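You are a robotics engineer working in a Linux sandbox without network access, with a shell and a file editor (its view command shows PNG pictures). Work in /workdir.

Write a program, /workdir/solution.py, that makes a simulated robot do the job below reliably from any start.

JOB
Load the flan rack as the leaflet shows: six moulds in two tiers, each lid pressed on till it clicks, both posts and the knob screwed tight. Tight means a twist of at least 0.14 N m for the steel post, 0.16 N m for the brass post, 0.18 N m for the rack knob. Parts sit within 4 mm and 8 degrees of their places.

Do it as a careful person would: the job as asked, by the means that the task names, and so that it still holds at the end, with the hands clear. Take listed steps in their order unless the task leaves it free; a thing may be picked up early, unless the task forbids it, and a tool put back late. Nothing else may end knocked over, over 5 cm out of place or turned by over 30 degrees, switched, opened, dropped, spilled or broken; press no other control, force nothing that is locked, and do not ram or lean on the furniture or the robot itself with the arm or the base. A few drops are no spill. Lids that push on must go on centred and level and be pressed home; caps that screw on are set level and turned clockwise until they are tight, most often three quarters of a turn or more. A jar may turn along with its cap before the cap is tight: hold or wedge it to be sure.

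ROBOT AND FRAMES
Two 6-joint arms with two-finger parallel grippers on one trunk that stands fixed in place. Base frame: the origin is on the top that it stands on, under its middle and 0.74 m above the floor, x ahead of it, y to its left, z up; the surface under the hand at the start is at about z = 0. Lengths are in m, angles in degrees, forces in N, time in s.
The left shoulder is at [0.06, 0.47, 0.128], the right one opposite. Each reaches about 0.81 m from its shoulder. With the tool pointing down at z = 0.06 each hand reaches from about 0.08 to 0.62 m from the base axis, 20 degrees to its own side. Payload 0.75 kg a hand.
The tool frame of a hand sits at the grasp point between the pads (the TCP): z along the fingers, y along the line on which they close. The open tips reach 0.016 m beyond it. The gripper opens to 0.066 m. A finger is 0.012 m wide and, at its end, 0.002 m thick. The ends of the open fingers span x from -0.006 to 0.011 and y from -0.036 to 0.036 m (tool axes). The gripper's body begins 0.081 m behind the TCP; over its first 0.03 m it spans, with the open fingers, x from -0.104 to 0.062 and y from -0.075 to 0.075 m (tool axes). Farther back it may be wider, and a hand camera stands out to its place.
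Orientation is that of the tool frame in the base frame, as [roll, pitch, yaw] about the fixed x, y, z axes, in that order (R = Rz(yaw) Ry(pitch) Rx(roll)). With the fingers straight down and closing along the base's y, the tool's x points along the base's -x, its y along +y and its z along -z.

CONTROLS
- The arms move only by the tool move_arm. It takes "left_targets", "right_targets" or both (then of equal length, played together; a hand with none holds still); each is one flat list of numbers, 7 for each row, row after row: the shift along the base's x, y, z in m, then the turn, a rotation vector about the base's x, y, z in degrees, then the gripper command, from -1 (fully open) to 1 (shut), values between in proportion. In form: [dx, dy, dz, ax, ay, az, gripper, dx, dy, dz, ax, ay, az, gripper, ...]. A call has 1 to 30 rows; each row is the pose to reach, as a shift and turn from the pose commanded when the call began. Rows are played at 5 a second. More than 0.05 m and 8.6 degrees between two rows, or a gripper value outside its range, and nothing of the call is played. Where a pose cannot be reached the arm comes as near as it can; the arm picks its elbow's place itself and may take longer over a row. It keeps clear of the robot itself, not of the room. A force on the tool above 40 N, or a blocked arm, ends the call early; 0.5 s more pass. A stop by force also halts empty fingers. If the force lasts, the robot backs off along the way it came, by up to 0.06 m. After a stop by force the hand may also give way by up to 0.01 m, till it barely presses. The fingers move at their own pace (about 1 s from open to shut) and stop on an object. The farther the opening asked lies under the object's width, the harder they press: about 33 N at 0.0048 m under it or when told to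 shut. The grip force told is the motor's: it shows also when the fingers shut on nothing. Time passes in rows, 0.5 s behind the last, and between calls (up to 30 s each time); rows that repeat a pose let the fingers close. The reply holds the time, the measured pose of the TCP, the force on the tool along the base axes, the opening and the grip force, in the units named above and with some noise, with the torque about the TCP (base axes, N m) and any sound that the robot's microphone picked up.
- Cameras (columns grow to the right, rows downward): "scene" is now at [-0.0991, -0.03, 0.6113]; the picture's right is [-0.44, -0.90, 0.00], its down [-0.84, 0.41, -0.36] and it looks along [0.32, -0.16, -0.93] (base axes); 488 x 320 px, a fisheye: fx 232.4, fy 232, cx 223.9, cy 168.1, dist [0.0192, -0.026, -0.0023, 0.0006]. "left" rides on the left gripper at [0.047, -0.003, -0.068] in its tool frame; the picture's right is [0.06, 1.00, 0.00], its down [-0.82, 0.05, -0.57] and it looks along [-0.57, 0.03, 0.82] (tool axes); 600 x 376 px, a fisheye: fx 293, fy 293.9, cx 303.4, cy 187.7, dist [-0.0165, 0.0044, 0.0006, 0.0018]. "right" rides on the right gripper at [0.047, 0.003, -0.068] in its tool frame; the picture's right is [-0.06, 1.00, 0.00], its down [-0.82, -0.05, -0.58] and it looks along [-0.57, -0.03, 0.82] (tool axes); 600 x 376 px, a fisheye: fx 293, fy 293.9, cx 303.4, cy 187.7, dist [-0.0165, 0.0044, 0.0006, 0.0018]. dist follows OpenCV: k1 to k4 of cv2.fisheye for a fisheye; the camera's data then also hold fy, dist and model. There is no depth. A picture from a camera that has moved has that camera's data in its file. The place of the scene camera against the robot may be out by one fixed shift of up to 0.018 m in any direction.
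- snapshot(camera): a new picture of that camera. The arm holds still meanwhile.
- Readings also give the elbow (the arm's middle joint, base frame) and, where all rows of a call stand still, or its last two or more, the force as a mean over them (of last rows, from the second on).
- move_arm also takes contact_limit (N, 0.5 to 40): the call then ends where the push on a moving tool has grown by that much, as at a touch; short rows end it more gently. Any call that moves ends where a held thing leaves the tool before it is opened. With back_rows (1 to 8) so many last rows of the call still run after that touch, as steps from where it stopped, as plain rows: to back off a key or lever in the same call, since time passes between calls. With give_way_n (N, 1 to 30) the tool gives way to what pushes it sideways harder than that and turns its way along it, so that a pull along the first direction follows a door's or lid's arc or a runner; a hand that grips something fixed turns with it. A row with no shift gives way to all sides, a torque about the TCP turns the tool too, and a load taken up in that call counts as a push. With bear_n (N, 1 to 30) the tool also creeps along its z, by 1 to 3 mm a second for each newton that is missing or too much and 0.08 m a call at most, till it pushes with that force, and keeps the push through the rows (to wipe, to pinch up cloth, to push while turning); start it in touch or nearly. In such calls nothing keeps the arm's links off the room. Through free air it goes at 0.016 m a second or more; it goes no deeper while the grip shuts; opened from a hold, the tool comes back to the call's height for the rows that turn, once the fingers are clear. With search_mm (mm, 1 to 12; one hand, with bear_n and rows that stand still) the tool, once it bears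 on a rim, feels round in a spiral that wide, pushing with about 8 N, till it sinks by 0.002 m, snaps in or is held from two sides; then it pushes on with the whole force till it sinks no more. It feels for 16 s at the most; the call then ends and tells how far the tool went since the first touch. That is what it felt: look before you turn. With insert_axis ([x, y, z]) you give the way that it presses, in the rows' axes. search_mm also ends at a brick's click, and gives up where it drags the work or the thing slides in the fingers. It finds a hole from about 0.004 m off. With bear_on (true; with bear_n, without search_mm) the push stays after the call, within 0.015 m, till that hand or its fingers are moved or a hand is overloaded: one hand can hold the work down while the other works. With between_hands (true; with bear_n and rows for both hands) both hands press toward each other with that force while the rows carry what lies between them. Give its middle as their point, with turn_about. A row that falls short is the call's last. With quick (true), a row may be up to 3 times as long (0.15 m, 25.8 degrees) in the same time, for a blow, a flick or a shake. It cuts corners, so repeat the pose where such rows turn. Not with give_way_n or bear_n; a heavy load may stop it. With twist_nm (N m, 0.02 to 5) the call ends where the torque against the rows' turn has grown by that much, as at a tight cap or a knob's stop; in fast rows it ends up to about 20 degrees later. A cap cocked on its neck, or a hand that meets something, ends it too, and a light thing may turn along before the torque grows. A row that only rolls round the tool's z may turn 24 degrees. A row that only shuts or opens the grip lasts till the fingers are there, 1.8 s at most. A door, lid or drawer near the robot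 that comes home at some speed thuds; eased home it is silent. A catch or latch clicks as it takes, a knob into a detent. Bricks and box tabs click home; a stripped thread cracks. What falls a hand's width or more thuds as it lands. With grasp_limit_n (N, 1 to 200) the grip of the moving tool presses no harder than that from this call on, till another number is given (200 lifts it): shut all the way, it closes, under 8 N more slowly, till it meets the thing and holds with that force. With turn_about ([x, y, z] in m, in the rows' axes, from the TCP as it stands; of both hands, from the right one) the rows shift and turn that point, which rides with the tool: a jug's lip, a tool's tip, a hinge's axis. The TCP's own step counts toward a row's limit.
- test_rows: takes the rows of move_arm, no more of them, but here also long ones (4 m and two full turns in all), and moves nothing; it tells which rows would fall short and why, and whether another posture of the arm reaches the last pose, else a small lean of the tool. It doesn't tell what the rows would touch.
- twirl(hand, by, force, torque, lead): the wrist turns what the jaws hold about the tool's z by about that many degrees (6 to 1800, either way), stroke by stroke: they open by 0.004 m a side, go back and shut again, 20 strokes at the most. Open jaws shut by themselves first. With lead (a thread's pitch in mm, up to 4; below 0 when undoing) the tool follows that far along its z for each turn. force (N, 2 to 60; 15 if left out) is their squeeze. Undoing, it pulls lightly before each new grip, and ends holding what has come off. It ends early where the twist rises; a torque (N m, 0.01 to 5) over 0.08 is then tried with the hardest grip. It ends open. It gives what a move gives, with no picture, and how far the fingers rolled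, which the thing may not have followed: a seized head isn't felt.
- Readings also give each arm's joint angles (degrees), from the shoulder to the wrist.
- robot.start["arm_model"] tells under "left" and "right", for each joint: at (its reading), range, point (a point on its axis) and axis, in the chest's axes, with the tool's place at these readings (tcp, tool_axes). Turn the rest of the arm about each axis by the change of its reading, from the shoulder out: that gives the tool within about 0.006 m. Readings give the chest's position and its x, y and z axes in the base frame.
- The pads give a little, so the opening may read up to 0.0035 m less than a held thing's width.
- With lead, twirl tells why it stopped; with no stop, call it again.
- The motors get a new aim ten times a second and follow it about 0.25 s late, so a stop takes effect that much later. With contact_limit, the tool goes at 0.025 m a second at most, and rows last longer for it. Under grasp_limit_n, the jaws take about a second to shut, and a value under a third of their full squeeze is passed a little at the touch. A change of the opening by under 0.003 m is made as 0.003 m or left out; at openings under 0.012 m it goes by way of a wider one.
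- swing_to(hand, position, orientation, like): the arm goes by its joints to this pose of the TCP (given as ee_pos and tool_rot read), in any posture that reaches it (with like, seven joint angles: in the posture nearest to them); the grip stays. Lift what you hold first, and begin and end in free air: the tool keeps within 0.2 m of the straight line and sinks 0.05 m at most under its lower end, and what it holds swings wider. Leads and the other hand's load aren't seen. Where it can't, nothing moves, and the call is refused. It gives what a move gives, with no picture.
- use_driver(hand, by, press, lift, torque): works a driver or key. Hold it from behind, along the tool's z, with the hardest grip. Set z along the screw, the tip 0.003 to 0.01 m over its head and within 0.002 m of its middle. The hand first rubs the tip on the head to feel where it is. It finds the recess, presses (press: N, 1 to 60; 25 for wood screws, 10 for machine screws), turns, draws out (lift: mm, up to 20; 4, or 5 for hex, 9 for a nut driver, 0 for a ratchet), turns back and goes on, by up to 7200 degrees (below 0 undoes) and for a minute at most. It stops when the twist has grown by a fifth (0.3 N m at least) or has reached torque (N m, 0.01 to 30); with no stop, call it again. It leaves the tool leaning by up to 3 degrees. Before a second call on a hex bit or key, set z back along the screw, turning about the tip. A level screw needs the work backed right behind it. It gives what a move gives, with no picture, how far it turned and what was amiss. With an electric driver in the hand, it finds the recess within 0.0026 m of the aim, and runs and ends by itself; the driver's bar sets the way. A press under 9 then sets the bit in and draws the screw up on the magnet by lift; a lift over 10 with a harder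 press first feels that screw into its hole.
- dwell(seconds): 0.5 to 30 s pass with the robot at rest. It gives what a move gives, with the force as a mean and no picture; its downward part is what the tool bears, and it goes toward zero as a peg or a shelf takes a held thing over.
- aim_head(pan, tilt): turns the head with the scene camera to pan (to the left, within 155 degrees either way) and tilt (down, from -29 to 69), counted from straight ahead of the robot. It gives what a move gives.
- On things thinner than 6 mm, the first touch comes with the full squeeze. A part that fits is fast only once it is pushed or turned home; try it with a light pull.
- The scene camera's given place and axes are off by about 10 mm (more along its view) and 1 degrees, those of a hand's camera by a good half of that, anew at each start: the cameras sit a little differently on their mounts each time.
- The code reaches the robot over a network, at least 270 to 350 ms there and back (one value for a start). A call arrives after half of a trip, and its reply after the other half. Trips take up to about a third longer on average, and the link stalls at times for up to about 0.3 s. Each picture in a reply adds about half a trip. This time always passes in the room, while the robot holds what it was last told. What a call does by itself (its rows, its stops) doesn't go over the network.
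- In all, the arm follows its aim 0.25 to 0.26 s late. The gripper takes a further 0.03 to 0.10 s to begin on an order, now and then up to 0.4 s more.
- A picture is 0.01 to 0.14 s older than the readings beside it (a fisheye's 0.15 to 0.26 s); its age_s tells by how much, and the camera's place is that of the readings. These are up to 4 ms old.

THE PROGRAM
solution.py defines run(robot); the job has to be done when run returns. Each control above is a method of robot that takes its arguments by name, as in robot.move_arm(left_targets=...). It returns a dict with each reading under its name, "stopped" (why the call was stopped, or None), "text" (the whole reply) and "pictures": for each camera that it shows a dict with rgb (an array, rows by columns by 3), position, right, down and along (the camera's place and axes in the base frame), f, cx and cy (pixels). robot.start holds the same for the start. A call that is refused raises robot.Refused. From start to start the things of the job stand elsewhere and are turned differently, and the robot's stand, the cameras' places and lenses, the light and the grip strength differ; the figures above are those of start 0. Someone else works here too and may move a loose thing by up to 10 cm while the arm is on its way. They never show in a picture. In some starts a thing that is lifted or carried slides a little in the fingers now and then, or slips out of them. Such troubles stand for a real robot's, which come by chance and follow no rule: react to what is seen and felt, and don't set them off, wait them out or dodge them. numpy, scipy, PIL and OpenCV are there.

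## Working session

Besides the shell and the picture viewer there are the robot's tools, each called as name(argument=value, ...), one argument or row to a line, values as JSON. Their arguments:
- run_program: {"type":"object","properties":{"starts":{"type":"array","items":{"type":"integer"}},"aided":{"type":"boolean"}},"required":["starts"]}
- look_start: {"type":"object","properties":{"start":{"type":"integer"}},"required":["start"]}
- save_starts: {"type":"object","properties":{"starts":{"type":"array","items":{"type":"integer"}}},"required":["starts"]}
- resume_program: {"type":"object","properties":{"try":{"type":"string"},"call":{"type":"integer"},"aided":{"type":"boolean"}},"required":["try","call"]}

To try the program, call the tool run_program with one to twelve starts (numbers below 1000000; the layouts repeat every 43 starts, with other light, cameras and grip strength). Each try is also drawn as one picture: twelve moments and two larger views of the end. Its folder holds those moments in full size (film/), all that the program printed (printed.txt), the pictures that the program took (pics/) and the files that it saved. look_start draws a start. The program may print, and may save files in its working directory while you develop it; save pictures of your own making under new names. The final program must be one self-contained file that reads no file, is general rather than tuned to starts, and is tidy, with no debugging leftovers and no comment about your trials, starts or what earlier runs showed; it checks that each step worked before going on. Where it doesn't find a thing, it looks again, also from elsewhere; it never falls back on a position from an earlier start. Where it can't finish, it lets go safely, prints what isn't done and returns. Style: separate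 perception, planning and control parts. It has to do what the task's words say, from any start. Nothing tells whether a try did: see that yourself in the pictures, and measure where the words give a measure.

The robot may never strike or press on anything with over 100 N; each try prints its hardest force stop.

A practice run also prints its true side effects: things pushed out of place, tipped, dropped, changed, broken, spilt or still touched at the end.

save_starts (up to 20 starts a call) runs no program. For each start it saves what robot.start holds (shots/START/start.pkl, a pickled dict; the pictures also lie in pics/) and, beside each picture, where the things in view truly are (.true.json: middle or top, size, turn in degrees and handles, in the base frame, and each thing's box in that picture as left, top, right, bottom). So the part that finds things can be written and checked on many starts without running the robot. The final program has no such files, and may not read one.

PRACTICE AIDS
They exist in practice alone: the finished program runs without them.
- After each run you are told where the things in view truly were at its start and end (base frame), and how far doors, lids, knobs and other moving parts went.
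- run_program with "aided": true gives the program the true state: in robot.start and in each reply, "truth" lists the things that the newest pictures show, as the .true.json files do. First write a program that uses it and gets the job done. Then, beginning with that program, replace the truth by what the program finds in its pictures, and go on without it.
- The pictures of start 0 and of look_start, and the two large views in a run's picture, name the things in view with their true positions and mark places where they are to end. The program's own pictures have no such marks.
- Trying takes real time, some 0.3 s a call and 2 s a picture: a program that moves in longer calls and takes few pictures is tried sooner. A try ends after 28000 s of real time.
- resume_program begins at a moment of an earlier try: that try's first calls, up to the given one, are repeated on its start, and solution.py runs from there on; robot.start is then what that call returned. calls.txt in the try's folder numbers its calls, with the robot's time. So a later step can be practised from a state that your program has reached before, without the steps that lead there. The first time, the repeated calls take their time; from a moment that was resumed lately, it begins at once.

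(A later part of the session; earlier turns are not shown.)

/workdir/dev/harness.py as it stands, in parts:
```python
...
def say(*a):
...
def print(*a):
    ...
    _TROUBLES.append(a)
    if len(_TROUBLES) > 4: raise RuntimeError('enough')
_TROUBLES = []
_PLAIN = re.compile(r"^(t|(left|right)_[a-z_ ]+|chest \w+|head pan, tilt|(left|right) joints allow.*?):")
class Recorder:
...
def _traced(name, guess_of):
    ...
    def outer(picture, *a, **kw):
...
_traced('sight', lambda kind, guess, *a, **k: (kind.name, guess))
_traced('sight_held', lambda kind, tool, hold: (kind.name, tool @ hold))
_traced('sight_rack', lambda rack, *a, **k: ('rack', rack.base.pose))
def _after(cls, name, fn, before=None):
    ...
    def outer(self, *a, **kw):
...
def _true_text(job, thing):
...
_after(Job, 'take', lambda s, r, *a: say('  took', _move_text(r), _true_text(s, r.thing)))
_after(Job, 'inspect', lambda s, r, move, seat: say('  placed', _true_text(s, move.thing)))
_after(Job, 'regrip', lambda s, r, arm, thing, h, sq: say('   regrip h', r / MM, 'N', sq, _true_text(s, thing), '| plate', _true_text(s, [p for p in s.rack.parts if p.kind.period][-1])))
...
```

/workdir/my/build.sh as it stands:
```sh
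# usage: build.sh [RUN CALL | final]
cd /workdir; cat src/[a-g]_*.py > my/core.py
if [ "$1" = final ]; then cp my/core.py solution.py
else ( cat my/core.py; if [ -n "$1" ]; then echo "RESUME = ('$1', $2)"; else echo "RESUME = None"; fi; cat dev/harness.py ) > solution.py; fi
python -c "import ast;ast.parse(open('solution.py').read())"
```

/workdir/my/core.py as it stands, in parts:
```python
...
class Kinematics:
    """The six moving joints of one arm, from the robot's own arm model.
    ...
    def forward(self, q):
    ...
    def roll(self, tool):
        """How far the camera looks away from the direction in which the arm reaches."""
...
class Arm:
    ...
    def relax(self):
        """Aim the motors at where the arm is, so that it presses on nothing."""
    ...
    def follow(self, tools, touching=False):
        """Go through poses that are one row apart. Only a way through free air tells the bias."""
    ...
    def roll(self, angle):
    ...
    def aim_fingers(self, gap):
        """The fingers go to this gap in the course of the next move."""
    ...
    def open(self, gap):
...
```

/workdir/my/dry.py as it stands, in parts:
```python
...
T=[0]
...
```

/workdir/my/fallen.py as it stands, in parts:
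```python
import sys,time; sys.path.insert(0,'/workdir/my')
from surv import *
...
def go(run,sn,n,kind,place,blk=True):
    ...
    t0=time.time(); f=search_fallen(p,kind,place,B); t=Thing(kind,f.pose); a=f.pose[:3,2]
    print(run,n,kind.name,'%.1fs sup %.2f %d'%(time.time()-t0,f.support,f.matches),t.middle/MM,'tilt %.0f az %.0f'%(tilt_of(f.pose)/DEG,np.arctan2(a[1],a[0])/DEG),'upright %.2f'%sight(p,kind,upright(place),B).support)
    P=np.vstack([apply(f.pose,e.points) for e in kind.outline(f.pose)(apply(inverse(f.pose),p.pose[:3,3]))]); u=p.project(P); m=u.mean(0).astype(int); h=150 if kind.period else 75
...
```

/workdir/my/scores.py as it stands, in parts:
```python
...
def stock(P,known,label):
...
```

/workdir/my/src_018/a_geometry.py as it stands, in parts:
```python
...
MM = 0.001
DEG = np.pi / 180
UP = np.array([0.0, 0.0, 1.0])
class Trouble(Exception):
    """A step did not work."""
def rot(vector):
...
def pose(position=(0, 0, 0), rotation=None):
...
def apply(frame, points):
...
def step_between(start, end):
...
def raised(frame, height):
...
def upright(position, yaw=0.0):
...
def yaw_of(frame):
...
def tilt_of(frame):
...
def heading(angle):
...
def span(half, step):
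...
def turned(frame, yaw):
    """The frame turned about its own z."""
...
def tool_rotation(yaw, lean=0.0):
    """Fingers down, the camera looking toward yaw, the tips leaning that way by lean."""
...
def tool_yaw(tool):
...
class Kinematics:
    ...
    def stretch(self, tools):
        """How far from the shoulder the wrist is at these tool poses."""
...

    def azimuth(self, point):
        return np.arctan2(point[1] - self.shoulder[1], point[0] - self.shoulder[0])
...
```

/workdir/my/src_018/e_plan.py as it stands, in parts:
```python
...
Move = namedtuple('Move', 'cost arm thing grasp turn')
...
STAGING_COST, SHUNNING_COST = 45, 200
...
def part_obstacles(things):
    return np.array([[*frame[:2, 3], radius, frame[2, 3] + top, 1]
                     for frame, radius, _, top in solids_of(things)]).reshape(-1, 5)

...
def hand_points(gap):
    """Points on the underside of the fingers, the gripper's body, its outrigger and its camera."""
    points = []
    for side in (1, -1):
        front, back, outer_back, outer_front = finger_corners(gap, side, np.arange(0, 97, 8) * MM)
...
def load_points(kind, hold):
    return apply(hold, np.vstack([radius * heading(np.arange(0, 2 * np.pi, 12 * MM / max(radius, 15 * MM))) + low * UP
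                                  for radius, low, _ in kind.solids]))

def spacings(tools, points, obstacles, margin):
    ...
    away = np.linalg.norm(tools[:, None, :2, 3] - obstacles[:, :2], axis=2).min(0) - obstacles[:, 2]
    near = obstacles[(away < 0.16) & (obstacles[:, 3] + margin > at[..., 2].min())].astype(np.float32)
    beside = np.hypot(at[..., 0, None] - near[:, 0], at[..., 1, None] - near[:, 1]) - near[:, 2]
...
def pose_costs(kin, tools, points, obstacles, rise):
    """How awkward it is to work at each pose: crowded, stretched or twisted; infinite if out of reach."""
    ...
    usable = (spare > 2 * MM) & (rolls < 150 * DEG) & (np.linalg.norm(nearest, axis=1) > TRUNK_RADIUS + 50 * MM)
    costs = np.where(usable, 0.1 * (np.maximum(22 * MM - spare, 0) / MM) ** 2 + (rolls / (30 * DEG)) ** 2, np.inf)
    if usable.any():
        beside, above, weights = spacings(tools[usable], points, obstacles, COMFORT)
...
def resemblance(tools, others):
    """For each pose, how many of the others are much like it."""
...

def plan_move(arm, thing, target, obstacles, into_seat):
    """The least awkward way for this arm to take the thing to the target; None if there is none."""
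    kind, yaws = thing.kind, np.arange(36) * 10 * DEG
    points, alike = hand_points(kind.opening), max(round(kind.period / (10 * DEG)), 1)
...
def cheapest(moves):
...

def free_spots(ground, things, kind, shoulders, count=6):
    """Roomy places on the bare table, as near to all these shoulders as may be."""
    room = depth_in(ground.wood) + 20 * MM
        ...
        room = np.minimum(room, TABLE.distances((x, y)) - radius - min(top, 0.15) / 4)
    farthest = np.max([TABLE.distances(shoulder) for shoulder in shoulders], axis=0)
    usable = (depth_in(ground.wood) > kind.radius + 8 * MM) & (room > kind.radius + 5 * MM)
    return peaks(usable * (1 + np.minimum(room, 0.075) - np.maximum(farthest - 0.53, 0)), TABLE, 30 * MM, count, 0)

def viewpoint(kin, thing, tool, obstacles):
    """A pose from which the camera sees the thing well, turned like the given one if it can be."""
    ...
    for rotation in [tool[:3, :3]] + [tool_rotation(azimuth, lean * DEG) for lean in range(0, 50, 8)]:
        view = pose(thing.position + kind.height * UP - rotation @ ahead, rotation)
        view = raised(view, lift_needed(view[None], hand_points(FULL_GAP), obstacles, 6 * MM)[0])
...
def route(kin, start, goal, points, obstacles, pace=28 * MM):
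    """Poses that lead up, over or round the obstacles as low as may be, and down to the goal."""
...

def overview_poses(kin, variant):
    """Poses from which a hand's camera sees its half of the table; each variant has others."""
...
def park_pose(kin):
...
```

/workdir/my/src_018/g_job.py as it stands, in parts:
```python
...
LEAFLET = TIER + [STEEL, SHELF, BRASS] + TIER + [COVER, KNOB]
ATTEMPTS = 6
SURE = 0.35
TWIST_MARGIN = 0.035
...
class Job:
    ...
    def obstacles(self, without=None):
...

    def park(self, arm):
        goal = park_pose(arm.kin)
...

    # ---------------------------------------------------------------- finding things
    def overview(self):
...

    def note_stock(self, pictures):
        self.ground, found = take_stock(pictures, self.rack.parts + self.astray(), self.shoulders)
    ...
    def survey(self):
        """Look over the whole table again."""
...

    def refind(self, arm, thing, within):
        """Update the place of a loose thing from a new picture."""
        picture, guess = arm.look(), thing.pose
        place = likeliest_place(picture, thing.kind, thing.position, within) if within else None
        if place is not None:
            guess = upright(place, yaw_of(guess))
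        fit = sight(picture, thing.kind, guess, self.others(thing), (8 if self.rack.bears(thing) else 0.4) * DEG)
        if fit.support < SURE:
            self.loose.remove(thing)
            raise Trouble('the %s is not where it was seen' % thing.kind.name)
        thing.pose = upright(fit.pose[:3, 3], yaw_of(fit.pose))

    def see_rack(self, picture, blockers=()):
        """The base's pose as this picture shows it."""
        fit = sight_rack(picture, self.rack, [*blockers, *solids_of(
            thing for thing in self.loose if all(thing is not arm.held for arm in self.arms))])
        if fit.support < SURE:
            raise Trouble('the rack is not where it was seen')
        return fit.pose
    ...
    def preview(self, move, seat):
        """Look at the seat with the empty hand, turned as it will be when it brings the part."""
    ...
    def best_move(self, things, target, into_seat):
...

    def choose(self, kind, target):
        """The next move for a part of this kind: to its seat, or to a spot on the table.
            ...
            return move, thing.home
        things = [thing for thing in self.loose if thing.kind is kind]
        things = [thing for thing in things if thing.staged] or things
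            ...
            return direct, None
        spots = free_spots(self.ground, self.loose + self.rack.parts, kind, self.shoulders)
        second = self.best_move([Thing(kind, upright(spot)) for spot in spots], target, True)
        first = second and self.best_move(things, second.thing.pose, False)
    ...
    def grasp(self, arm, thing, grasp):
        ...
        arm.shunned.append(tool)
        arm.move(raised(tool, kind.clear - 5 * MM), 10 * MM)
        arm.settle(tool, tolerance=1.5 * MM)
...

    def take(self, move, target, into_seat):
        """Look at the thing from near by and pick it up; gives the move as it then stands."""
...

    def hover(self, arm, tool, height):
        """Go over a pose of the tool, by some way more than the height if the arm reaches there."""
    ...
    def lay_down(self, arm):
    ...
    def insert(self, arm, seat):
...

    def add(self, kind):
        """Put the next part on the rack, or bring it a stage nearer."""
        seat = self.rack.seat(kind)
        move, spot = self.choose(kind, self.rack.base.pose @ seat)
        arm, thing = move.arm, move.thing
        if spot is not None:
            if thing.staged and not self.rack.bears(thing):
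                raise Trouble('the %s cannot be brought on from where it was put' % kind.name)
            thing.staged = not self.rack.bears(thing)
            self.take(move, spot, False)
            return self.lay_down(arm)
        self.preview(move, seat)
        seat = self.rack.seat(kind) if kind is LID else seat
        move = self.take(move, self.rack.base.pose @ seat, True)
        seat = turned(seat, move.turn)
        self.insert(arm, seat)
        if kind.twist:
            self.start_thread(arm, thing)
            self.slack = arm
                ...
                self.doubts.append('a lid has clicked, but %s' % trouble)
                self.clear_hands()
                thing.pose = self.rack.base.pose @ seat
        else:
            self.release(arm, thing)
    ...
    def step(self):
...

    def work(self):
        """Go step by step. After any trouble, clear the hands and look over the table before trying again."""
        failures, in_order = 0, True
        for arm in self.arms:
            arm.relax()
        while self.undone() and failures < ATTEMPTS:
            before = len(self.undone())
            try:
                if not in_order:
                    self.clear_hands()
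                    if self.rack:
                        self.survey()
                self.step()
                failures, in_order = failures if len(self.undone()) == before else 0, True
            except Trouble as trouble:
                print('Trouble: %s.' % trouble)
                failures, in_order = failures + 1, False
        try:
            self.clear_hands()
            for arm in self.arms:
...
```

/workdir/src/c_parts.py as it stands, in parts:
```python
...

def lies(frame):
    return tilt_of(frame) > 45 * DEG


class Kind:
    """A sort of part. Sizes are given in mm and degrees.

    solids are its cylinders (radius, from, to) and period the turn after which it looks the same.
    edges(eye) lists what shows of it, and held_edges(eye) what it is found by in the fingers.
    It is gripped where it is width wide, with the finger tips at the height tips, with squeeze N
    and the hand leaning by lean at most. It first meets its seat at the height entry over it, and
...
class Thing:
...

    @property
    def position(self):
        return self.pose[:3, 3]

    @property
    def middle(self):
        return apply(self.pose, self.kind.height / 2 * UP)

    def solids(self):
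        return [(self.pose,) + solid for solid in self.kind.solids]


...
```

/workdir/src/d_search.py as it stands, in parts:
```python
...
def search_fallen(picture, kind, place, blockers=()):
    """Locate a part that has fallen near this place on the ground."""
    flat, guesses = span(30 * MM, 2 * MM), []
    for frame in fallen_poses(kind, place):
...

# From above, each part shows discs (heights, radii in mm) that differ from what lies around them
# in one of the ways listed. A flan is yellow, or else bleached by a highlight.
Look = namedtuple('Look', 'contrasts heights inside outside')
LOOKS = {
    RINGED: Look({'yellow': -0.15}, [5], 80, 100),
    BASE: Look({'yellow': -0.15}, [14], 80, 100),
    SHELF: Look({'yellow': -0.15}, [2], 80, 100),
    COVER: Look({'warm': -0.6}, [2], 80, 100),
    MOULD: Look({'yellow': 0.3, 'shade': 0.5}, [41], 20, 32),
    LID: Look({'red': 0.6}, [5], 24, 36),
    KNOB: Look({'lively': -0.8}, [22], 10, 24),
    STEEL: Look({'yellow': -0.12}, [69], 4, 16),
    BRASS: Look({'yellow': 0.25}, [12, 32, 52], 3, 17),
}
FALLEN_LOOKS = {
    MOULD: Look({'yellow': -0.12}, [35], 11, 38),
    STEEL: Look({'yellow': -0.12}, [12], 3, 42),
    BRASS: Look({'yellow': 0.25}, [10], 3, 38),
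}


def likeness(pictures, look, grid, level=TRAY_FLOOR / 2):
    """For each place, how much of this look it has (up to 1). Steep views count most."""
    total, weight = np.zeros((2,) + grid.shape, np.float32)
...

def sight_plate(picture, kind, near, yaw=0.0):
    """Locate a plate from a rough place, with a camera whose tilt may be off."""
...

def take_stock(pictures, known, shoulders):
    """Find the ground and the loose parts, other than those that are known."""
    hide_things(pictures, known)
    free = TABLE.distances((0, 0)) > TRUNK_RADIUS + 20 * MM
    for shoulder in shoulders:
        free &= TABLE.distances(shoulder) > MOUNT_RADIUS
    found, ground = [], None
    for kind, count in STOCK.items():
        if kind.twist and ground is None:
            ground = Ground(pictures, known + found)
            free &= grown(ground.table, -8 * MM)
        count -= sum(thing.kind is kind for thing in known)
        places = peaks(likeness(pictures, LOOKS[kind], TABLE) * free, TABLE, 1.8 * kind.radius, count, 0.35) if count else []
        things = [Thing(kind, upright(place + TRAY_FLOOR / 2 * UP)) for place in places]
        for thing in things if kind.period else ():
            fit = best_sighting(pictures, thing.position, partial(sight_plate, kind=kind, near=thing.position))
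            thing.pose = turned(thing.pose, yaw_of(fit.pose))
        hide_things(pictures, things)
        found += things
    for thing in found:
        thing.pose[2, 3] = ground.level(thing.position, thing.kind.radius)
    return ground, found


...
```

```bash
cd /workdir && cat > my/edit1.py <<'E'
import sys; sys.path.insert(0,'/workdir/my')
from sub import *
# geometry
sub('src/a_geometry.py','''    def azimuth(self, point):''','''    def bends(self, tools):
        """By how much the wrist is bent at these poses; negative where the forearm has to roll over for it."""
        upper, fore = (np.linalg.norm(np.cross(self.points[k] - self.points[2], self.axes[2])) for k in (1, 4))
        reach, length = (tools @ self.wrist)[:, :3] - self.shoulder, self.stretch(tools)
        slope = np.arcsin(reach[:, 2] / length) - np.arccos(
            np.minimum((fore ** 2 + length ** 2 - upper ** 2) / (2 * fore * length), 1))
        ahead, up = (tools[:, :3, 2] * heading(self.azimuth(tools[:, :3].T[3] * 0 + (reach + self.shoulder).T))).sum(1), tools[:, 2, 2]
        along, down = ahead * np.cos(slope) + up * np.sin(slope), ahead * np.sin(slope) - up * np.cos(slope)
        return np.arccos(np.clip(along, -1, 1)) * np.sign(down + 0.1)

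    def azimuth(self, point):''')
sub('src/a_geometry.py','''        reach, length = (tools @ self.wrist)[:, :3] - self.shoulder, self.stretch(tools)
        slope = np.arcsin(reach[:, 2] / length) - np.arccos(''','''        wrists, length = tools @ self.wrist, self.stretch(tools)
        slope = np.arcsin((wrists[:, 2] - self.shoulder[2]) / length) - np.arccos(''')
sub('src/a_geometry.py','''heading(self.azimuth(tools[:, :3].T[3] * 0 + (reach + self.shoulder).T))''','''heading(self.azimuth(wrists.T))''')
# parts
sub('src/c_parts.py','''def lies(frame):
    return tilt_of(frame) > 45 * DEG
''','''def lies(frame):
    return tilt_of(frame) > 45 * DEG


def at_rest(frame):
    """The frame of a part at rest: upright, unless it is clearly tilted. If it lies, its y is level."""
    if lies(frame):
        return pose(frame[:3, 3], rot(np.arctan2(frame[1, 2], frame[0, 2]) * UP) @ rot([0, tilt_of(frame), 0]))
    return frame if tilt_of(frame) > 4 * DEG else upright(frame[:3, 3], yaw_of(frame))
''')
sub('src/c_parts.py','''    @property
    def middle(self):
        return apply(self.pose, self.kind.height / 2 * UP)
''','''    @property
    def extent(self):
        """The points under and over its middle that are as low and as high as it reaches."""
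        half, tilt = self.kind.height / 2, tilt_of(self.pose)
        return apply(self.pose, half * UP) + np.outer([-1, 1], UP) * (half * np.cos(tilt) + self.kind.radius * np.sin(tilt))

    @property
    def clear(self):
        """How far over the place where they grip it the fingers pass freely."""
        return self.kind.radius + 22 * MM if lies(self.pose) else self.kind.clear
''')
# search
sub('src/d_search.py','flat, guesses = span(30 * MM, 2 * MM), []','flat, guesses = span(42 * MM, 2 * MM), []')
cut('src/d_search.py','''# From above, each part shows discs''','''def likeness(''','''# From above, each part shows discs (heights, radii in mm) that differ from what lies around them
# in one of the ways listed. A flan is yellow, or else bleached by a highlight. A place that has
# less of the look than least is not taken for the part.
Look = namedtuple('Look', 'contrasts heights inside outside least', defaults=[0.35])
LOOKS = {
    RINGED: Look({'yellow': -0.15}, [5], 80, 100),
    BASE: Look({'yellow': -0.15}, [14], 80, 100),
    SHELF: Look({'yellow': -0.15}, [2], 80, 100),
    COVER: Look({'warm': -0.6}, [2], 80, 100),
    MOULD: Look({'yellow': 0.3, 'shade': 0.5}, [41], 20, 32, 0.37),
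    LID: Look({'red': 0.6}, [5], 24, 36),
    KNOB: Look({'lively': -0.8}, [22], 10, 24),
    STEEL: Look({'yellow': -0.12}, [69], 4, 16, 0.55),
    BRASS: Look({'yellow': 0.25}, [12, 32, 52], 3, 17, 0.55),
}
FALLEN_LOOKS = {
    BRASS: Look({'yellow': 0.25}, [10], 3, 38, 0.55),
    STEEL: Look({'yellow': -0.12}, [12], 3, 42, 0.5),
    MOULD: Look({'yellow': -0.12}, [35], 11, 38, 0.5),
}


''')
sub('src/d_search.py','''def sight_plate(picture''','''def sight_loose(picture, thing, within, blockers, tilt):
    """Locate a loose part that may have moved by so much since it was seen; if at all, it may also have fallen."""
    kind, guess = thing.kind, thing.pose
    if tilt_of(guess) > DEG:
        tilt = max(tilt, 2 * DEG)
    elif within:
        place = likeliest_place(picture, kind, thing.position, within)
        guess = guess if place is None else upright(place, yaw_of(guess))
    fit = sight(picture, kind, guess, blockers, tilt)
    if within and fit.support < 0.5:
        fallen = search_fallen(picture, kind, thing.extent[0], blockers)
        if fallen.support > max(fit.support + 0.1, 0.45) and fallen.matches > 45:
            return fallen
    return fit


def sight_plate(picture''')
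cut('src/d_search.py','''def take_stock(''','''    for thing in found:
        thing.pose[2, 3]''','''def take_stock(pictures, known, shoulders):
    """Find the ground, and roughly where the loose parts are that are not yet known.

    Those that are not seen standing are looked for lying.
    """
    hide_things(pictures, known)
    free = TABLE.distances((0, 0)) > TRUNK_RADIUS + 20 * MM
    for shoulder in shoulders:
        free &= TABLE.distances(shoulder) > MOUNT_RADIUS
    found, ground = [], None
    for kind, look in [(kind, LOOKS[kind]) for kind in STOCK] + list(FALLEN_LOOKS.items()):
        if kind.twist:
            ground = ground or Ground(pictures, known + found)
            free &= grown(ground.table, -look.outside * MM / 2)
        count = STOCK[kind] - sum(thing.kind is kind for thing in known + found)
        places = peaks(likeness(pictures, look, TABLE) * free, TABLE, 1.8 * kind.radius, count, look.least) if count else []
        things = [Thing(kind, upright(place + TRAY_FLOOR / 2 * UP)) for place in places]
        for thing in things if kind.period else ():
            fit = best_sighting(pictures, thing.position, partial(sight_plate, kind=kind, near=thing.position))
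            thing.pose = turned(thing.pose, yaw_of(fit.pose))
        hide_things(pictures, things)
        found += things
''')
# planning
sub('src/e_plan.py','''    return np.array([[*frame[:2, 3], radius, frame[2, 3] + top, 1]
                     for frame, radius, _, top in solids_of(things)]).reshape(-1, 5)''','''    return np.reshape([[x, y, radius, z + radius * np.sin(tilt_of(frame)), 1]
                       for frame, radius, low, high in solids_of(things)
                       for x, y, z in apply(frame, np.linspace(high * UP, low * UP, 5 if lies(frame) else 1))], (-1, 5))''')
sub('src/e_plan.py','''    """Points on the underside of the fingers, the gripper's body, its outrigger and its camera."""
    points = []
''','''    """Points round the wrist, and on the underside of the fingers, the gripper's body, its outrigger and its camera."""
    points = [40 * MM * heading(np.arange(8) * 45 * DEG) - height * UP for height in (0.13, 0.17, 0.21)]
''')
sub('src/e_plan.py','''    return apply(hold, np.vstack([radius * heading(np.arange(0, 2 * np.pi, 12 * MM / max(radius, 15 * MM))) + low * UP
                                  for radius, low, _ in kind.solids]))''','''    return apply(hold, np.vstack([radius * heading(np.arange(0, 2 * np.pi, 12 * MM / max(radius, 15 * MM))) + end * UP
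                                  for radius, *ends in kind.solids for end in ends]))''')
sub('src/e_plan.py','''    near = obstacles[(away < 0.16) & (obstacles''','''    widest = np.linalg.norm(at[..., :2] - tools[:, None, :2, 3], axis=2).max()
    near = obstacles[(away < widest + margin) & (obstacles''')
sub('src/e_plan.py','''    costs = np.where(usable, 0.1 * (np.maximum(22 * MM - spare, 0) / MM) ** 2 + (rolls / (30 * DEG)) ** 2, np.inf)
''','''    strains = np.maximum(np.abs(kin.bends(tools) - 68 * DEG) - 36 * DEG, 0)
    costs = 0.1 * (np.maximum(22 * MM - spare, 0) / MM) ** 2 + (rolls / (30 * DEG)) ** 2 + (strains / (2 * DEG)) ** 2
    usable &= strains < 16 * DEG
    costs[~usable] = np.inf
''')
sub('src/e_plan.py','''def plan_move(arm, thing, target, obstacles, into_seat):
    """The least awkward way for this arm to take the thing to the target; None if there is none."""
''','''def plan_righting(arm, thing, target, obstacles):
    """The hand leans one way to take a lying thing, and the other way to stand it up."""
    kind, turns, moves = thing.kind, np.arange(36) * 10 * DEG, []
    points, pads = hand_points(kind.opening), TIP - 0.22 * kind.width * UP
    for rotation in (tool_rotation(0, kind.prone - 32 * DEG), tool_rotation(np.pi, 40 * DEG - kind.prone)):
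        grasp = pose((kind.tips + 7 * MM) * UP - rotation @ pads, rotation)
        take, puts = (thing.pose @ grasp)[None], np.array([turned(target, turn) @ grasp for turn in turns])
        costs = (pose_costs(arm.kin, take, points, obstacles, kind.tips + 22 * MM)
                 + pose_costs(arm.kin, puts, points, obstacles, kind.clear) + SHUNNING_COST * resemblance(take, arm.shunned))
        if np.isfinite(costs.min()):
            moves.append(Move(costs.min(), arm, thing, grasp, turns[costs.argmin()]))
    return cheapest(moves)


def plan_move(arm, thing, target, obstacles, into_seat):
    """The least awkward way for this arm to take the thing to the target; None if there is none."""
    if lies(thing.pose):
        return plan_righting(arm, thing, target, obstacles)
''')
sub('src/e_plan.py','''def free_spots(ground, things, kind, shoulders, count=6):
    """Roomy places on the bare table, as near to all these shoulders as may be."""''','''def free_spots(ground, things, kind, centres, within):
    """Some roomy places on the bare table, within this distance of all the centres if may be."""''')
sub('src/e_plan.py','''    farthest = np.max([TABLE.distances(shoulder) for shoulder in shoulders], axis=0)''','''    too_far = np.max([np.maximum(TABLE.distances(centre) - within, 0) for centre in centres], axis=0)''')
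sub('src/e_plan.py','''    return peaks(usable * (1 + np.minimum(room, 0.075) - np.maximum(farthest - 0.53, 0)), TABLE, 30 * MM, count, 0)''','''    return [upright(spot) for spot in peaks(usable * (1 + np.minimum(room, 0.075) - too_far), TABLE, 30 * MM, 6, 0)]''')
sub('src/e_plan.py','''view = pose(thing.position + kind.height * UP - rotation @ ahead, rotation)''','''view = pose(thing.extent[1] - rotation @ ahead, rotation)''')
sub('src/e_plan.py','''def overview_poses(''','''def waypoints(start, goal):
    """A hand that is to turn first comes near upright, and leans far over only once it has arrived."""
    if np.linalg.norm(step_between(start, goal)[3:]) < 20 * DEG:
        return [goal]
    return [pose(tool[:3, 3], tool_rotation(tool_yaw(tool), -0.35 * np.arcsin(tool[2, 0])))
            for tool in (start, goal) if tilt_of(-tool) > 36 * DEG] + [goal]


def overview_poses(''')
# job
cut('src/g_job.py','''    def park(self, arm):''','''    # ---------------------------------------------------------------- finding things''','''    def go(self, arm, goal, avoiding=()):
        for stop in waypoints(arm.tool, goal):
            arm.follow(route(arm.kin, arm.tool, stop, arm.points(), np.vstack([self.obstacles(), *avoiding])))

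    def park(self, arm):
        goal = park_pose(arm.kin)
        if np.linalg.norm(step_between(arm.tool, goal)[:3]) > 30 * MM:
            self.go(arm, goal)

    def travel(self, arm, goal, avoiding=()):
        for other in self.arms:
            if other is not arm:
                self.park(other)
        self.go(arm, goal, avoiding)

''')
cut('src/g_job.py','''    def refind(self, arm, thing, within):''','''    def see_rack(''','''    def refind(self, arm, thing, within):
        """Update the pose of a loose thing from a new picture."""
        fit = sight_loose(arm.look(), thing, within, self.others(thing), (8 if self.rack.bears(thing) else 0.4) * DEG)
        if fit.support < SURE:
            self.loose.remove(thing)
            raise Trouble('the %s is not where it was seen' % thing.kind.name)
        thing.pose = at_rest(fit.pose)

    def approach(self, move):
        """Look at the thing from near by; tells whether it stands or lies as the move was planned for."""
        arm, thing, lay = move.arm, move.thing, lies(move.thing.pose)
        arm.aim_fingers(FULL_GAP)
        anywhere_near = part_obstacles([thing]) + [0, 0, 0.1, 0, 0]
        self.travel(arm, viewpoint(arm.kin, thing, thing.pose @ move.grasp, self.obstacles()), [anywhere_near])
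        self.refind(arm, thing, 30 * MM)
        return lies(thing.pose) == lay

''')
cut('src/g_job.py','''    def choose(self, kind, target):''','''        things = [thing for thing in self.loose if thing.kind is kind]''','''    def rescue(self, thing):
        """The move that puts a part back on the table, upright, and the spot for it."""
        spots = [thing.home]
        if lies(thing.pose):
            others = [other for other in self.loose + self.rack.parts if other is not thing]
            spots = [spot for centres, within in (([thing.position], 0.12), (self.shoulders, STAGING_REACH))
                     for spot in free_spots(self.ground, others, thing.kind, centres, within)]
        plans = [(self.best_move([thing], spot, False), spot) for spot in spots]
        if not any(move for move, _ in plans):
            raise Trouble('neither hand can set the %s right' % thing.kind.name)
        return min(plans, key=lambda plan: plan[0].cost if plan[0] else np.inf)

    def choose(self, kind, target):
        """The next move for a part of this kind, and the spot on the table for it, unless it goes to its seat.

        A part that is astray or lies is set right first; one that the wrong hand reaches is put ready for the other.
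        """
        for thing in self.loose:
            if self.out_of_order(thing):
                return self.rescue(thing)
''')
sub('src/g_job.py','''        spots = free_spots(self.ground, self.loose + self.rack.parts, kind, self.shoulders)
        second = self.best_move([Thing(kind, upright(spot)) for spot in spots], target, True)''','''        spots = free_spots(self.ground, self.loose + self.rack.parts, kind, self.shoulders, STAGING_REACH)
        second = self.best_move([Thing(kind, spot) for spot in spots], target, True)''')
sub('src/g_job.py','''    def note_stock(self, pictures):''','''    def out_of_order(self, thing):
        return self.rack.bears(thing) or lies(thing.pose)

    def note_stock(self, pictures):''')
sub('src/g_job.py','''        arm.move(raised(tool, kind.clear - 5 * MM), 10 * MM)''','''        arm.move(raised(tool, thing.clear - 5 * MM), 10 * MM)''')
cut('src/g_job.py','''    def take(self, move, target, into_seat):''','''    def hover(''','''    def take(self, arm, thing, target, into_seat):
        """Pick up the thing that the hand has come near to; gives the move that is to bring it to the target."""
        kind, move = thing.kind, plan_move(arm, thing, target, self.obstacles(thing), into_seat)
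        if move is None:
            raise Trouble('the %s is out of reach' % kind.name)
        arm.aim_fingers(kind.opening)
        self.travel(arm, raised(thing.pose @ move.grasp, thing.clear))
        self.refind(arm, thing, 0)
        self.grasp(arm, thing, move.grasp)
        arm.held, thing.home = thing, thing.pose if into_seat else turned(target, move.turn)
        room = kind.tips if lies(thing.pose) else 6 * MM if self.rack.bears(thing) else 0
        arm.move(raised(arm.tool, 22 * MM + room), 10 * MM)
        return move

''')
cut('src/g_job.py','''    def add(self, kind):''','''        self.insert(arm, seat)
        if kind.twist:''','''    def add(self, kind):
        """Put the next part on the rack, or bring it a stage nearer."""
        seat = self.rack.seat(kind)
        move, spot = self.choose(kind, self.rack.base.pose @ seat)
        if spot is None:
            self.preview(move, seat)
            if self.approach(move):
                self.put_on(move.arm, move.thing, self.rack.seat(kind) if kind is LID else seat)
        elif self.approach(move):
            move.thing.staged = not self.out_of_order(move.thing)
            self.take(move.arm, move.thing, spot, False)
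            self.lay_down(move.arm)

    def put_on(self, arm, thing, seat):
        """Take the thing that the hand has come near to, and put it in its seat on the rack."""
        kind, move = thing.kind, self.take(arm, thing, self.rack.base.pose @ seat, True)
        seat = turned(seat, move.turn)
''')
sub('src/g_job.py','ATTEMPTS = 6\n','PATIENCE = 12\nSTAGING_REACH = 0.53\n')
cut('src/g_job.py','''    def work(self):''','''        try:
            self.clear_hands()
            for arm''','''    def work(self):
        """Go step by step. After any trouble, clear the hands and look over the table before trying again."""
        in_vain, in_order = 0, True
        for arm in self.arms:
            arm.relax()
        while self.undone() and in_vain < PATIENCE:
            before = len(self.undone())
            try:
                if not in_order:
                    self.clear_hands()
                    if self.rack:
                        self.survey()
                self.step()
                in_order = True
            except Trouble as trouble:
                print('Trouble: %s.' % trouble)
                in_order = False
            in_vain = in_vain + 1 if len(self.undone()) == before else 0
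''')
E
python my/edit1.py && sh my/build.sh && sed -i 's/t.middle/t.extent[0]/' my/fallen.py && python my/fallen.py && cat my/dry.py
```

```text
018_start8 85 steel post 5.8s sup 0.59 72 [ 334.4  139.8   10.4] tilt 93 az -52 upright 0.20
018_start8 87 steel post 5.3s sup 0.50 53 [ 334.6  139.2    5.7] tilt 89 az -52 upright 0.15
018_start8 188 mould 4.6s sup 0.77 101 [155.6 119.2  -5.4] tilt 83 az -104 upright 0.00
018_start8 190 mould 4.6s sup 0.47 62 [151.8 121.7  -2.7] tilt 77 az -20 upright 0.00
018_start7 84 steel post 5.3s sup 0.69 86 [ 328.2  137.1   10.2] tilt 93 az -53 upright 0.15
018_start7 86 steel post 4.8s sup 0.69 77 [ 329.1  136.1    6.3] tilt 91 az -53 upright 0.00
018_start7 105 brass post 5.0s sup 0.66 74 [ 349.3 -253.5    6.3] tilt 89 az 38 upright 0.19
018_start7 107 brass post 5.0s sup 0.33 34 [ 310.1 -230.4    5.7] tilt 91 az 105 upright 0.19
018_start9 83 steel post 5.2s sup 0.82 103 [ 322.5   88.4    6.1] tilt 88 az -55 upright 0.14
018_start9 85 steel post 4.7s sup 0.24 24 [ 341.6   78.     5.2] tilt 92 az -11 upright 0.15
017_start4 868 cover 13.9s sup 0.67 127 [ 401.6 -409.3    5. ] tilt 11 az -121 upright 0.10
017_start4 902 cover 14.1s sup 0.71 137 [ 401.6 -409.2    4.6] tilt 11 az -122 upright 0.15
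018_start9 219 shelf 13.7s sup 0.85 323 [ 403.9  231.9    5.6] tilt 0 az -173 upright 0.17
018_start9 213 steel post 6.4s sup 0.38 47 [ 341.  -533.7    7. ] tilt 89 az 142 upright 0.25
018_start7 172 mould 5.1s sup 0.27 38 [ 521.4 -363.     2.6] tilt 85 az -178 upright 0.00
018_start7 105 steel post 6.1s sup 0.33 38 [ 278.9 -288.6    8. ] tilt 91 az -169 upright 0.00
018_start8 188 knob 4.1s sup 0.58 22 [160.6 149.5  -4.5] tilt 72 az -107 upright 0.00
018_start8 188 lid 3.6s sup 0.14 10 [ 170.8  153.4   33.8] tilt 1 az 159 upright 0.00
"""Dry run of planning and control against an ideal robot; perception returns its guess."""
import sys,time,pickle; sys.path.insert(0,'/workdir/my')
import core
from core import *
np.set_printoptions(precision=0,suppress=True,linewidth=200)
S=pickle.load(open('/workdir/my/stock.pkl','rb'))
KINDS={k.name:k for k in STOCK}
core.sight=lambda p,k,g,*a,**kw: Fit(g,1,99,None)
core.sight_held=lambda p,k,t,h: Fit(t@h,1,99,None)
core.sight_rack=lambda p,r,*a,**kw: Fit(r.base.pose,1,99,None)
core.likeliest_place=lambda *a: None
core.locate=lambda p,e,g,*a: Fit(g,1,99,None)
Arm.wind=lambda s,*a: [1,1,1]
Arm.grips=lambda s,k: s.grip>.99
Arm.look=lambda s: None
T=[0]
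def send(s,steps,aim,**o):
    T[0]+=len(steps)*.2+.9
    last=np.zeros(6)
    for st in steps:
        d=step_between(nudged(np.eye(4),last),nudged(np.eye(4),st)); last=st
        if np.linalg.norm(d[:3])>.05 or (np.linalg.norm(d[3:])>8.6*DEG and np.linalg.norm(d[:3])>1e-9): print('ROW',d[:3]/MM,d[3:]/DEG)
    assert len(steps)<=30
    s.aim=aim; lag=s.lag(); s.q=s.q+np.sign(lag)*np.maximum(abs(lag)-s.FRICTION,0)
    s.gap=max(FULL_GAP*(1-s.grip)/2,W[0]); s.squeeze=30; s.twist=.5 if s.aim[5]*s.kin.spin>0 and len(s.idle_twists)%15==0 else 0
    pass
Arm.send=send
Arm.clicked=lambda s: True
Job.sink=lambda s,arm,kind,tool: arm.move(raised(tool,kind.rest),5*MM)
W=[0]
class R:
    class Refused(Exception): pass
def go(s,verbose):
    R.start=pickle.load(open('/workdir/shots/%d/start.pkl'%s,'rb')); job=Job(R); T[0]=0
    b,g,L=S[s]; job.rack=Rack(Thing(BASE,b)); job.ground=Ground.__new__(Ground); job.ground.__dict__=g
    job.loose=[Thing(KINDS[n],p.copy()) for n,p in L]; job.fixed=ground_obstacles(job.ground)
    for a in job.arms:
        a.aim_known=True; a.move(park_pose(a.kin))
    ch=job.choose; log=[]
    def choose(k,t):
        m,sp=ch(k,t); W[0]=k.width
        log.append('%s%s%s%.0f/%.0f'%(k.name[:2],m.arm.side[0].upper(),'*' if sp is not None else '',tilt_of(-m.grasp)/DEG,m.cost)); return m,sp
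    job.choose=choose; t0=time.process_time()
    try:
        while job.undone(): job.step()
    except Trouble as e:
        log.append('TROUBLE %s'%e)
        if verbose: raise
    print(s,'cpu %.0f t %.0f'%(time.process_time()-t0,T[0]),' '.join(log),flush=True)
if __name__=='__main__':
    for s in (map(int,sys.argv[1:]) if sys.argv[1:] else S): go(s,len(sys.argv)==2)
```

```bash
cd /workdir && python - <<'E'
import sys; sys.path.insert(0,'my')
from sub import *
sub('src/d_search.py','if within and fit.support < 0.5:','if within and (fit.support < 0.5 or lies(guess)):')
E
sh my/build.sh; cat > my/fscore.py <<'E'
import sys; sys.path.insert(0,'/workdir/my')
from surv import *
import core
for run,n in (('018_start8',149),('018_start8',274),('018_start7',150),('018_start7',279),('018_start9',147),('018_start8',0),('018_start7',0),('018_start9',0)):
    R=Run(run,65); P=R.survey(n,18) if n else [R.picture(k) for k in R.shots(1,65)[:18]]; print(run,n,[(t['name'],(np.array(t['centre'][:2])/MM).round()) for v in R.truth(n or 65).values() for t in v if t['tilt']>10 or 'steel' in t['name']])
    if not n: LOOKS[STEEL]=LOOKS[STEEL]._replace(least=2); LOOKS[BRASS]=LOOKS[BRASS]._replace(least=2)
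    G,found=take_stock(P,R.parts,[(.06,.47),(.06,-.47)])
    print('  found',len(found),[(t.kind.name,(t.position/MM).round()) for t in found[-3:]],flush=True)
E
python my/fscore.py & python my/dry.py 3 16 8; wait
```

```text
3 cpu 18 t 900 moR16/48 moL*0/0 moR0/0 moL4/12 liR4/88 liR0/76 liR0/76 stL*0/0 stR0/39 shL*0/0 shR0/6 brR0/1 moL*0/0 moR8/47 moL*0/0 moR0/0 moL8/32 liR8/111 liR0/79 liR8/102 coR0/8 knR0/12
018_start8 149 [('steel post', array([ 332.,  143.]))]
  found 17 [('brass post', array([ 308., -310.,    6.])), ('knob', array([ 412., -304.,    6.])), ('steel post', array([ 328.,  146.,    6.]))]
16 cpu 14 t 803 moR12/37 moL0/2 moL4/12 liR0/76 liR0/76 liR0/76 stL*0/0 stR0/41 shL12/47 brR0/0 moL*0/0 moR0/2 moL8/24 moL12/37 liR0/77 liR0/78 liR4/93 coR0/5 knR0/0
018_start8 274 [('flan mould', array([ 152.,  119.])), ('steel post', array([ 332.,  143.]))]
  found 17 [('knob', array([ 412., -304.,    6.])), ('steel post', array([ 326.,  150.,    6.])), ('mould', array([ 156.,  120.,    0.]))]
018_start7 150 [('steel post', array([ 329.,  142.]))]
  found 17 [('knob', array([ 518., -358.,    0.])), ('brass post', array([ 350., -250.,    6.])), ('steel post', array([ 310.,  160.,    6.]))]
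018_start7 279 [('steel post', array([ 329.,  142.]))]
  found 17 [('knob', array([ 516., -354.,    0.])), ('brass post', array([ 334., -258.,    0.])), ('steel post', array([ 322.,  144.,    6.]))]
018_start9 147 [('steel post', array([ 325.,   87.]))]
  found 17 [('brass post', array([ 314., -374.,    6.])), ('knob', array([ 520., -382.,    0.])), ('steel post', array([ 316.,   94.,    6.]))]
018_start8 0 [('steel post', array([ 312.,  168.]))]
  found 16 [('lid', array([ 122., -274.,    0.])), ('knob', array([ 412., -304.,    6.])), ('brass post', array([ 310., -314.,    6.]))]
018_start7 0 [('steel post', array([ 312.,  168.]))]
  found 16 [('lid', array([ 224., -484.,    6.])), ('knob', array([ 518., -358.,    0.])), ('brass post', array([ 308., -316.,    6.]))]
018_start9 0 [('steel post', array([ 312.,  118.]))]
  found 16 [('lid', array([  54., -308.,    0.])), ('knob', array([ 520., -382.,    0.])), ('brass post', array([ 312., -358.,    6.]))]Traceback (most recent call last):
  File "/workdir/my/dry.py", line 51, in <module>
    for s in (map(int,sys.argv[1:]) if sys.argv[1:] else S): go(s,len(sys.argv)==2)
                                                             ~~^^^^^^^^^^^^^^^^^^^^
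  File "/workdir/my/dry.py", line 35, in go
    b,g,L=S[s]; job.rack=Rack(Thing(BASE,b)); job.ground=Ground.__new__(Ground); job.ground.__dict__=g
          ~^^^
KeyError: 8
```

```bash
cd /workdir && python - <<'E'
import sys; sys.path.insert(0,'my')
from sub import *
cut('src/d_search.py','FALLEN_LOOKS = {','def likeness(','''# A part that is not clearly seen standing is looked for lying, and then less strictly.
SECOND_LOOKS = [
    (BRASS, Look({'yellow': 0.25}, [10], 3, 38, 0.55)),
    (STEEL, Look({'yellow': -0.12}, [12], 3, 42, 0.55)),
    (MOULD, Look({'yellow': -0.12}, [35], 11, 38, 0.5)),
    (STEEL, LOOKS[STEEL]._replace(least=0.35)),
]


''')
sub('src/d_search.py',' + list(FALLEN_LOOKS.items())',' + SECOND_LOOKS')
sub('src/d_search.py','''    """Find the ground, and roughly where the loose parts are that are not yet known.

    Those that are not seen standing are looked for lying.
    """''','''    """Find the ground, and roughly where those loose parts are that are not yet known."""''')
E
sh my/build.sh; cat > my/bend.py <<'E'
import sys,pickle; sys.path.insert(0,'/workdir/my')
from core import *
np.set_printoptions(precision=0,suppress=True,linewidth=200)
st=pickle.load(open('/workdir/shots/3/start.pkl','rb'))
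k=Kinematics(st['arm_model']['left'],np.array(st['chest position']))
rng=np.random.default_rng(0)
for _ in range(10):
    q=k.home+rng.uniform(-1,1,6)*np.array([50,30,30,110,35,90])*DEG
    t=k.forward(q); print(q/DEG,k.bends(t[None])/DEG,'roll %.0f'%(k.roll(t)/DEG))
for d in (.15,.2,.25,.3,.4,.5,.56):
    print(d,[k.bends(pose(k.shoulder*[1,1,0]+[d,0,z],tool_rotation(0))[None])[0].round(2)/DEG//1 for z in(.02,.08,.15,.2)])
E
python my/bend.py; python - <<'E'
import pickle; print(list(pickle.load(open('/workdir/my/stock.pkl','rb'))))
E
```

```text
[  78.   33.   -8. -106.  137.  138.] [139.] roll -125
[ 75.  61.  22.  96. 137. -25.] [137.] roll -82
[100.  19.  33. -71. 141.  71.] [141.] roll 125
[ 45.  42.  -9. -83. 127.  91.] [122.] roll 157
[ 76.  40.  49. 106. 128.  91.] [-128.] roll 41
[ 83.  40.  -3.  49. 117.  30.] [107.] roll -3
[ 63.  70.  45. -31. 120.  32.] [120.] roll 33
[74. 37. 13. 86. 96. 86.] [96.] roll 44
[ 23.  67.  36. -57. 142. -15.] [142.] roll 9
[ 48.  26.  16.  65.  96. -17.] [96.] roll -51
0.15 [np.float64(46.0), np.float64(64.0), np.float64(80.0), np.float64(91.0)]
0.2 [np.float64(44.0), np.float64(60.0), np.float64(76.0), np.float64(86.0)]
0.25 [np.float64(45.0), np.float64(59.0), np.float64(74.0), np.float64(84.0)]
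0.3 [np.float64(47.0), np.float64(59.0), np.float64(73.0), np.float64(83.0)]
0.4 [np.float64(55.0), np.float64(65.0), np.float64(77.0), np.float64(86.0)]
0.5 [np.float64(67.0), np.float64(76.0), np.float64(88.0), np.float64(98.0)]
0.56 [np.float64(78.0), np.float64(88.0), np.float64(105.0), np.float64(115.0)]
[0, 2, 3, 4, 5, 7, 9, 11, 12, 14, 16, 18]
```

```bash
cd /workdir && mkdir -p /tmp/old && cat my/src_018/[a-g]_*.py > /tmp/old/core.py && sed 's#/workdir/my'"'"')#/tmp/old'"'"')#' my/dry.py > /tmp/old/dry.py && head -3 /tmp/old/dry.py && (python /tmp/old/dry.py 0 3 5 16 > /tmp/old.txt 2>&1 & python my/dry.py 0 3 5 16 > /tmp/new.txt 2>&1; wait); cat /tmp/old.txt /tmp/new.txt
```

```text
"""Dry run of planning and control against an ideal robot; perception returns its guess."""
import sys,time,pickle; sys.path.insert(0,'/tmp/old')
import core
0 cpu 16 t 850 moL*0/0 moR0/0 moL0/0 moL12/40 liR0/76 liR0/76 liR0/76 stL*0/0 stR0/38 shL12/48 brR0/0 moL*0/0 moR0/1 moL0/4 moL*0/0 moR0/0 liR0/76 liR0/79 liR0/87 coR0/5 knR0/0
3 cpu 18 t 900 moR16/48 moL*0/0 moR0/0 moL4/12 liR4/88 liR0/76 liR0/76 stL*0/0 stR0/39 shL*0/0 shR0/6 brR0/1 moL*0/0 moR8/47 moL*0/0 moR0/0 moL8/32 liR8/111 liR0/79 liR8/102 coR0/8 knR0/12
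5 cpu 14 t 816 moL0/0 moR12/41 moL0/0 liR0/76 liR0/76 liR0/76 stL*0/0 stR0/41 shL8/30 brR0/0 moL0/3 moL*0/0 moR0/1 moL4/17 liR0/79 liR4/90 liR16/136 coR0/5 knR0/0
16 cpu 15 t 803 moR12/37 moL0/2 moL4/12 liR0/76 liR0/76 liR0/76 stL*0/0 stR0/41 shL12/47 brR0/0 moL*0/0 moR0/2 moL8/24 moL12/37 liR0/77 liR0/78 liR4/93 coR0/5 knR0/0
0 cpu 17 t 850 moL*0/0 moR0/0 moL0/0 moL12/40 liR0/76 liR0/76 liR0/76 stL*0/0 stR0/38 shL12/48 brR0/0 moL*0/0 moR0/1 moL0/4 moL*0/0 moR0/0 liR0/76 liR0/79 liR0/87 coR0/5 knR0/0
3 cpu 18 t 900 moR16/48 moL*0/0 moR0/0 moL4/12 liR4/88 liR0/76 liR0/76 stL*0/0 stR0/39 shL*0/0 shR0/6 brR0/1 moL*0/0 moR8/47 moL*0/0 moR0/0 moL8/32 liR8/111 liR0/79 liR8/102 coR0/8 knR0/12
5 cpu 15 t 816 moL0/0 moR12/41 moL0/0 liR0/76 liR0/76 liR0/76 stL*0/0 stR0/41 shL8/30 brR0/0 moL0/3 moL*0/0 moR0/1 moL4/17 liR0/79 liR4/90 liR16/136 coR0/5 knR0/0
16 cpu 15 t 803 moR12/37 moL0/2 moL4/12 liR0/76 liR0/76 liR0/76 stL*0/0 stR0/41 shL12/47 brR0/0 moL*0/0 moR0/2 moL8/24 moL12/37 liR0/77 liR0/78 liR4/93 coR0/5 knR0/0
```

```bash
cd /workdir && python - <<'E'
import sys; sys.path.insert(0,'my')
from sub import *
sub('dev/harness.py',"if len(_TROUBLES) > 4: raise RuntimeError('enough')\n_TROUBLES = []","if len(_TROUBLES) > _MOST[0]: raise RuntimeError('enough')\n_TROUBLES, _MOST = [], [5]")
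sub('dev/harness.py',"_traced('sight_held'","_traced('search_fallen', lambda kind, place, *a: (kind.name, upright(place)))\n_traced('sight_held'")
sub('dev/harness.py',"_after(Job, 'inspect'","_after(Job, 'release', None, lambda s, arm, thing: say('  release: foot', (arm.tool @ arm.hold)[:3, 3] / MM, 'tilt %.1f' % (tilt_of(arm.tool @ arm.hold) / DEG), 'q', arm.q / DEG, _true_text(s, thing)))\n_after(Job, 'lay_down', lambda s, r, arm: say('  laid down', [(t['name'], t['tilt']) for t in REC.truth if t['tilt'] > 5]))\n_after(Job, 'refind', lambda s, r, arm, thing, w: tilt_of(thing.pose) > DEG and say('  refound', thing.extent[0] / MM, 'axis', thing.pose[:3, 2] * 100, 'q', arm.q / DEG, _true_text(s, thing)))\n_after(Job, 'inspect'")
E
cat > dev/drop_test.py <<'E'


_MOST[0] = 11
LEAFLET[:] = [MOULD, STEEL, SHELF, BRASS, COVER, KNOB]
_DROPS = {MOULD: (62, 0.03), STEEL: (24, 0.01), BRASS: (28, 0.012), COVER: None, KNOB: (62, 0.045)}
_take = Job.take
def _dropping(job, arm, thing, target, into_seat):
    move = _take(job, arm, thing, target, into_seat)
    if thing.kind not in _DROPS: return move
    how = _DROPS.pop(thing.kind); rng = np.random.default_rng(int(abs(job.rack.base.position[0]) * 1e6) + len(_DROPS))
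    if how is None:
        other = min((t for t in job.loose if t.kind in (KNOB, LID)), key=lambda t: flat_distance(t.position, thing.position))
        way = (other.position - thing.position) * [1, 1, 0]; far = np.linalg.norm(way)
        arm.move(raised(arm.tool, 0.015)); arm.move(pose(way * (far - 0.07) / far) @ arm.tool)
        arm.aim_fingers(arm.gap + 8 * MM); arm.held = None; arm.move(raised(arm.tool, 0.004))
    else:
        arm.move(raised(arm.tool, how[1]), 20 * MM)
        for _ in range(200):
            yaw = rng.uniform(-np.pi, np.pi); axis = heading(yaw)
            if how[0] > 40: axis = arm.tool[:3, 1] * rng.choice([-1, 1])
            tool = pose(arm.tool[:3, 3] + rng.uniform(-1, 1, 3) * [0.01, 0.01, 0], rot(axis * how[0] * DEG) @ arm.tool[:3, :3])
            if np.isfinite(pose_costs(arm.kin, tool[None], arm.points(), job.obstacles(), 0.04)[0]): break
        else: return move
        if lift_needed(tool[None], hand_points(FULL_GAP), job.obstacles(), 5 * MM)[0] > 0:
            tool = raised(tool, lift_needed(tool[None], hand_points(FULL_GAP), job.obstacles(), 5 * MM)[0]); arm.move(pose(tool[:3, 3], arm.tool[:3, :3]))
        arm.move(tool)
        arm.aim_fingers(min(arm.gap + 14 * MM, FULL_GAP)); arm.held = None; arm.move(raised(arm.tool, 0.004))
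    arm.aim_fingers(FULL_GAP); arm.move(raised(arm.tool, 0.04), 10 * MM); arm.look()
    say('dropped', thing.kind.name, arm.sounds[-1:], _true_text(job, thing))
    raise Trouble('test drop')
Job.take = _dropping
E
sh my/build.sh && cat dev/drop_test.py >> solution.py && python -c "
import solution as s; print(s.LEAFLET[1].name, s.Job.take)"
```

```text
steel post <function _dropping at 0x7f2cdf8b1da0>
```

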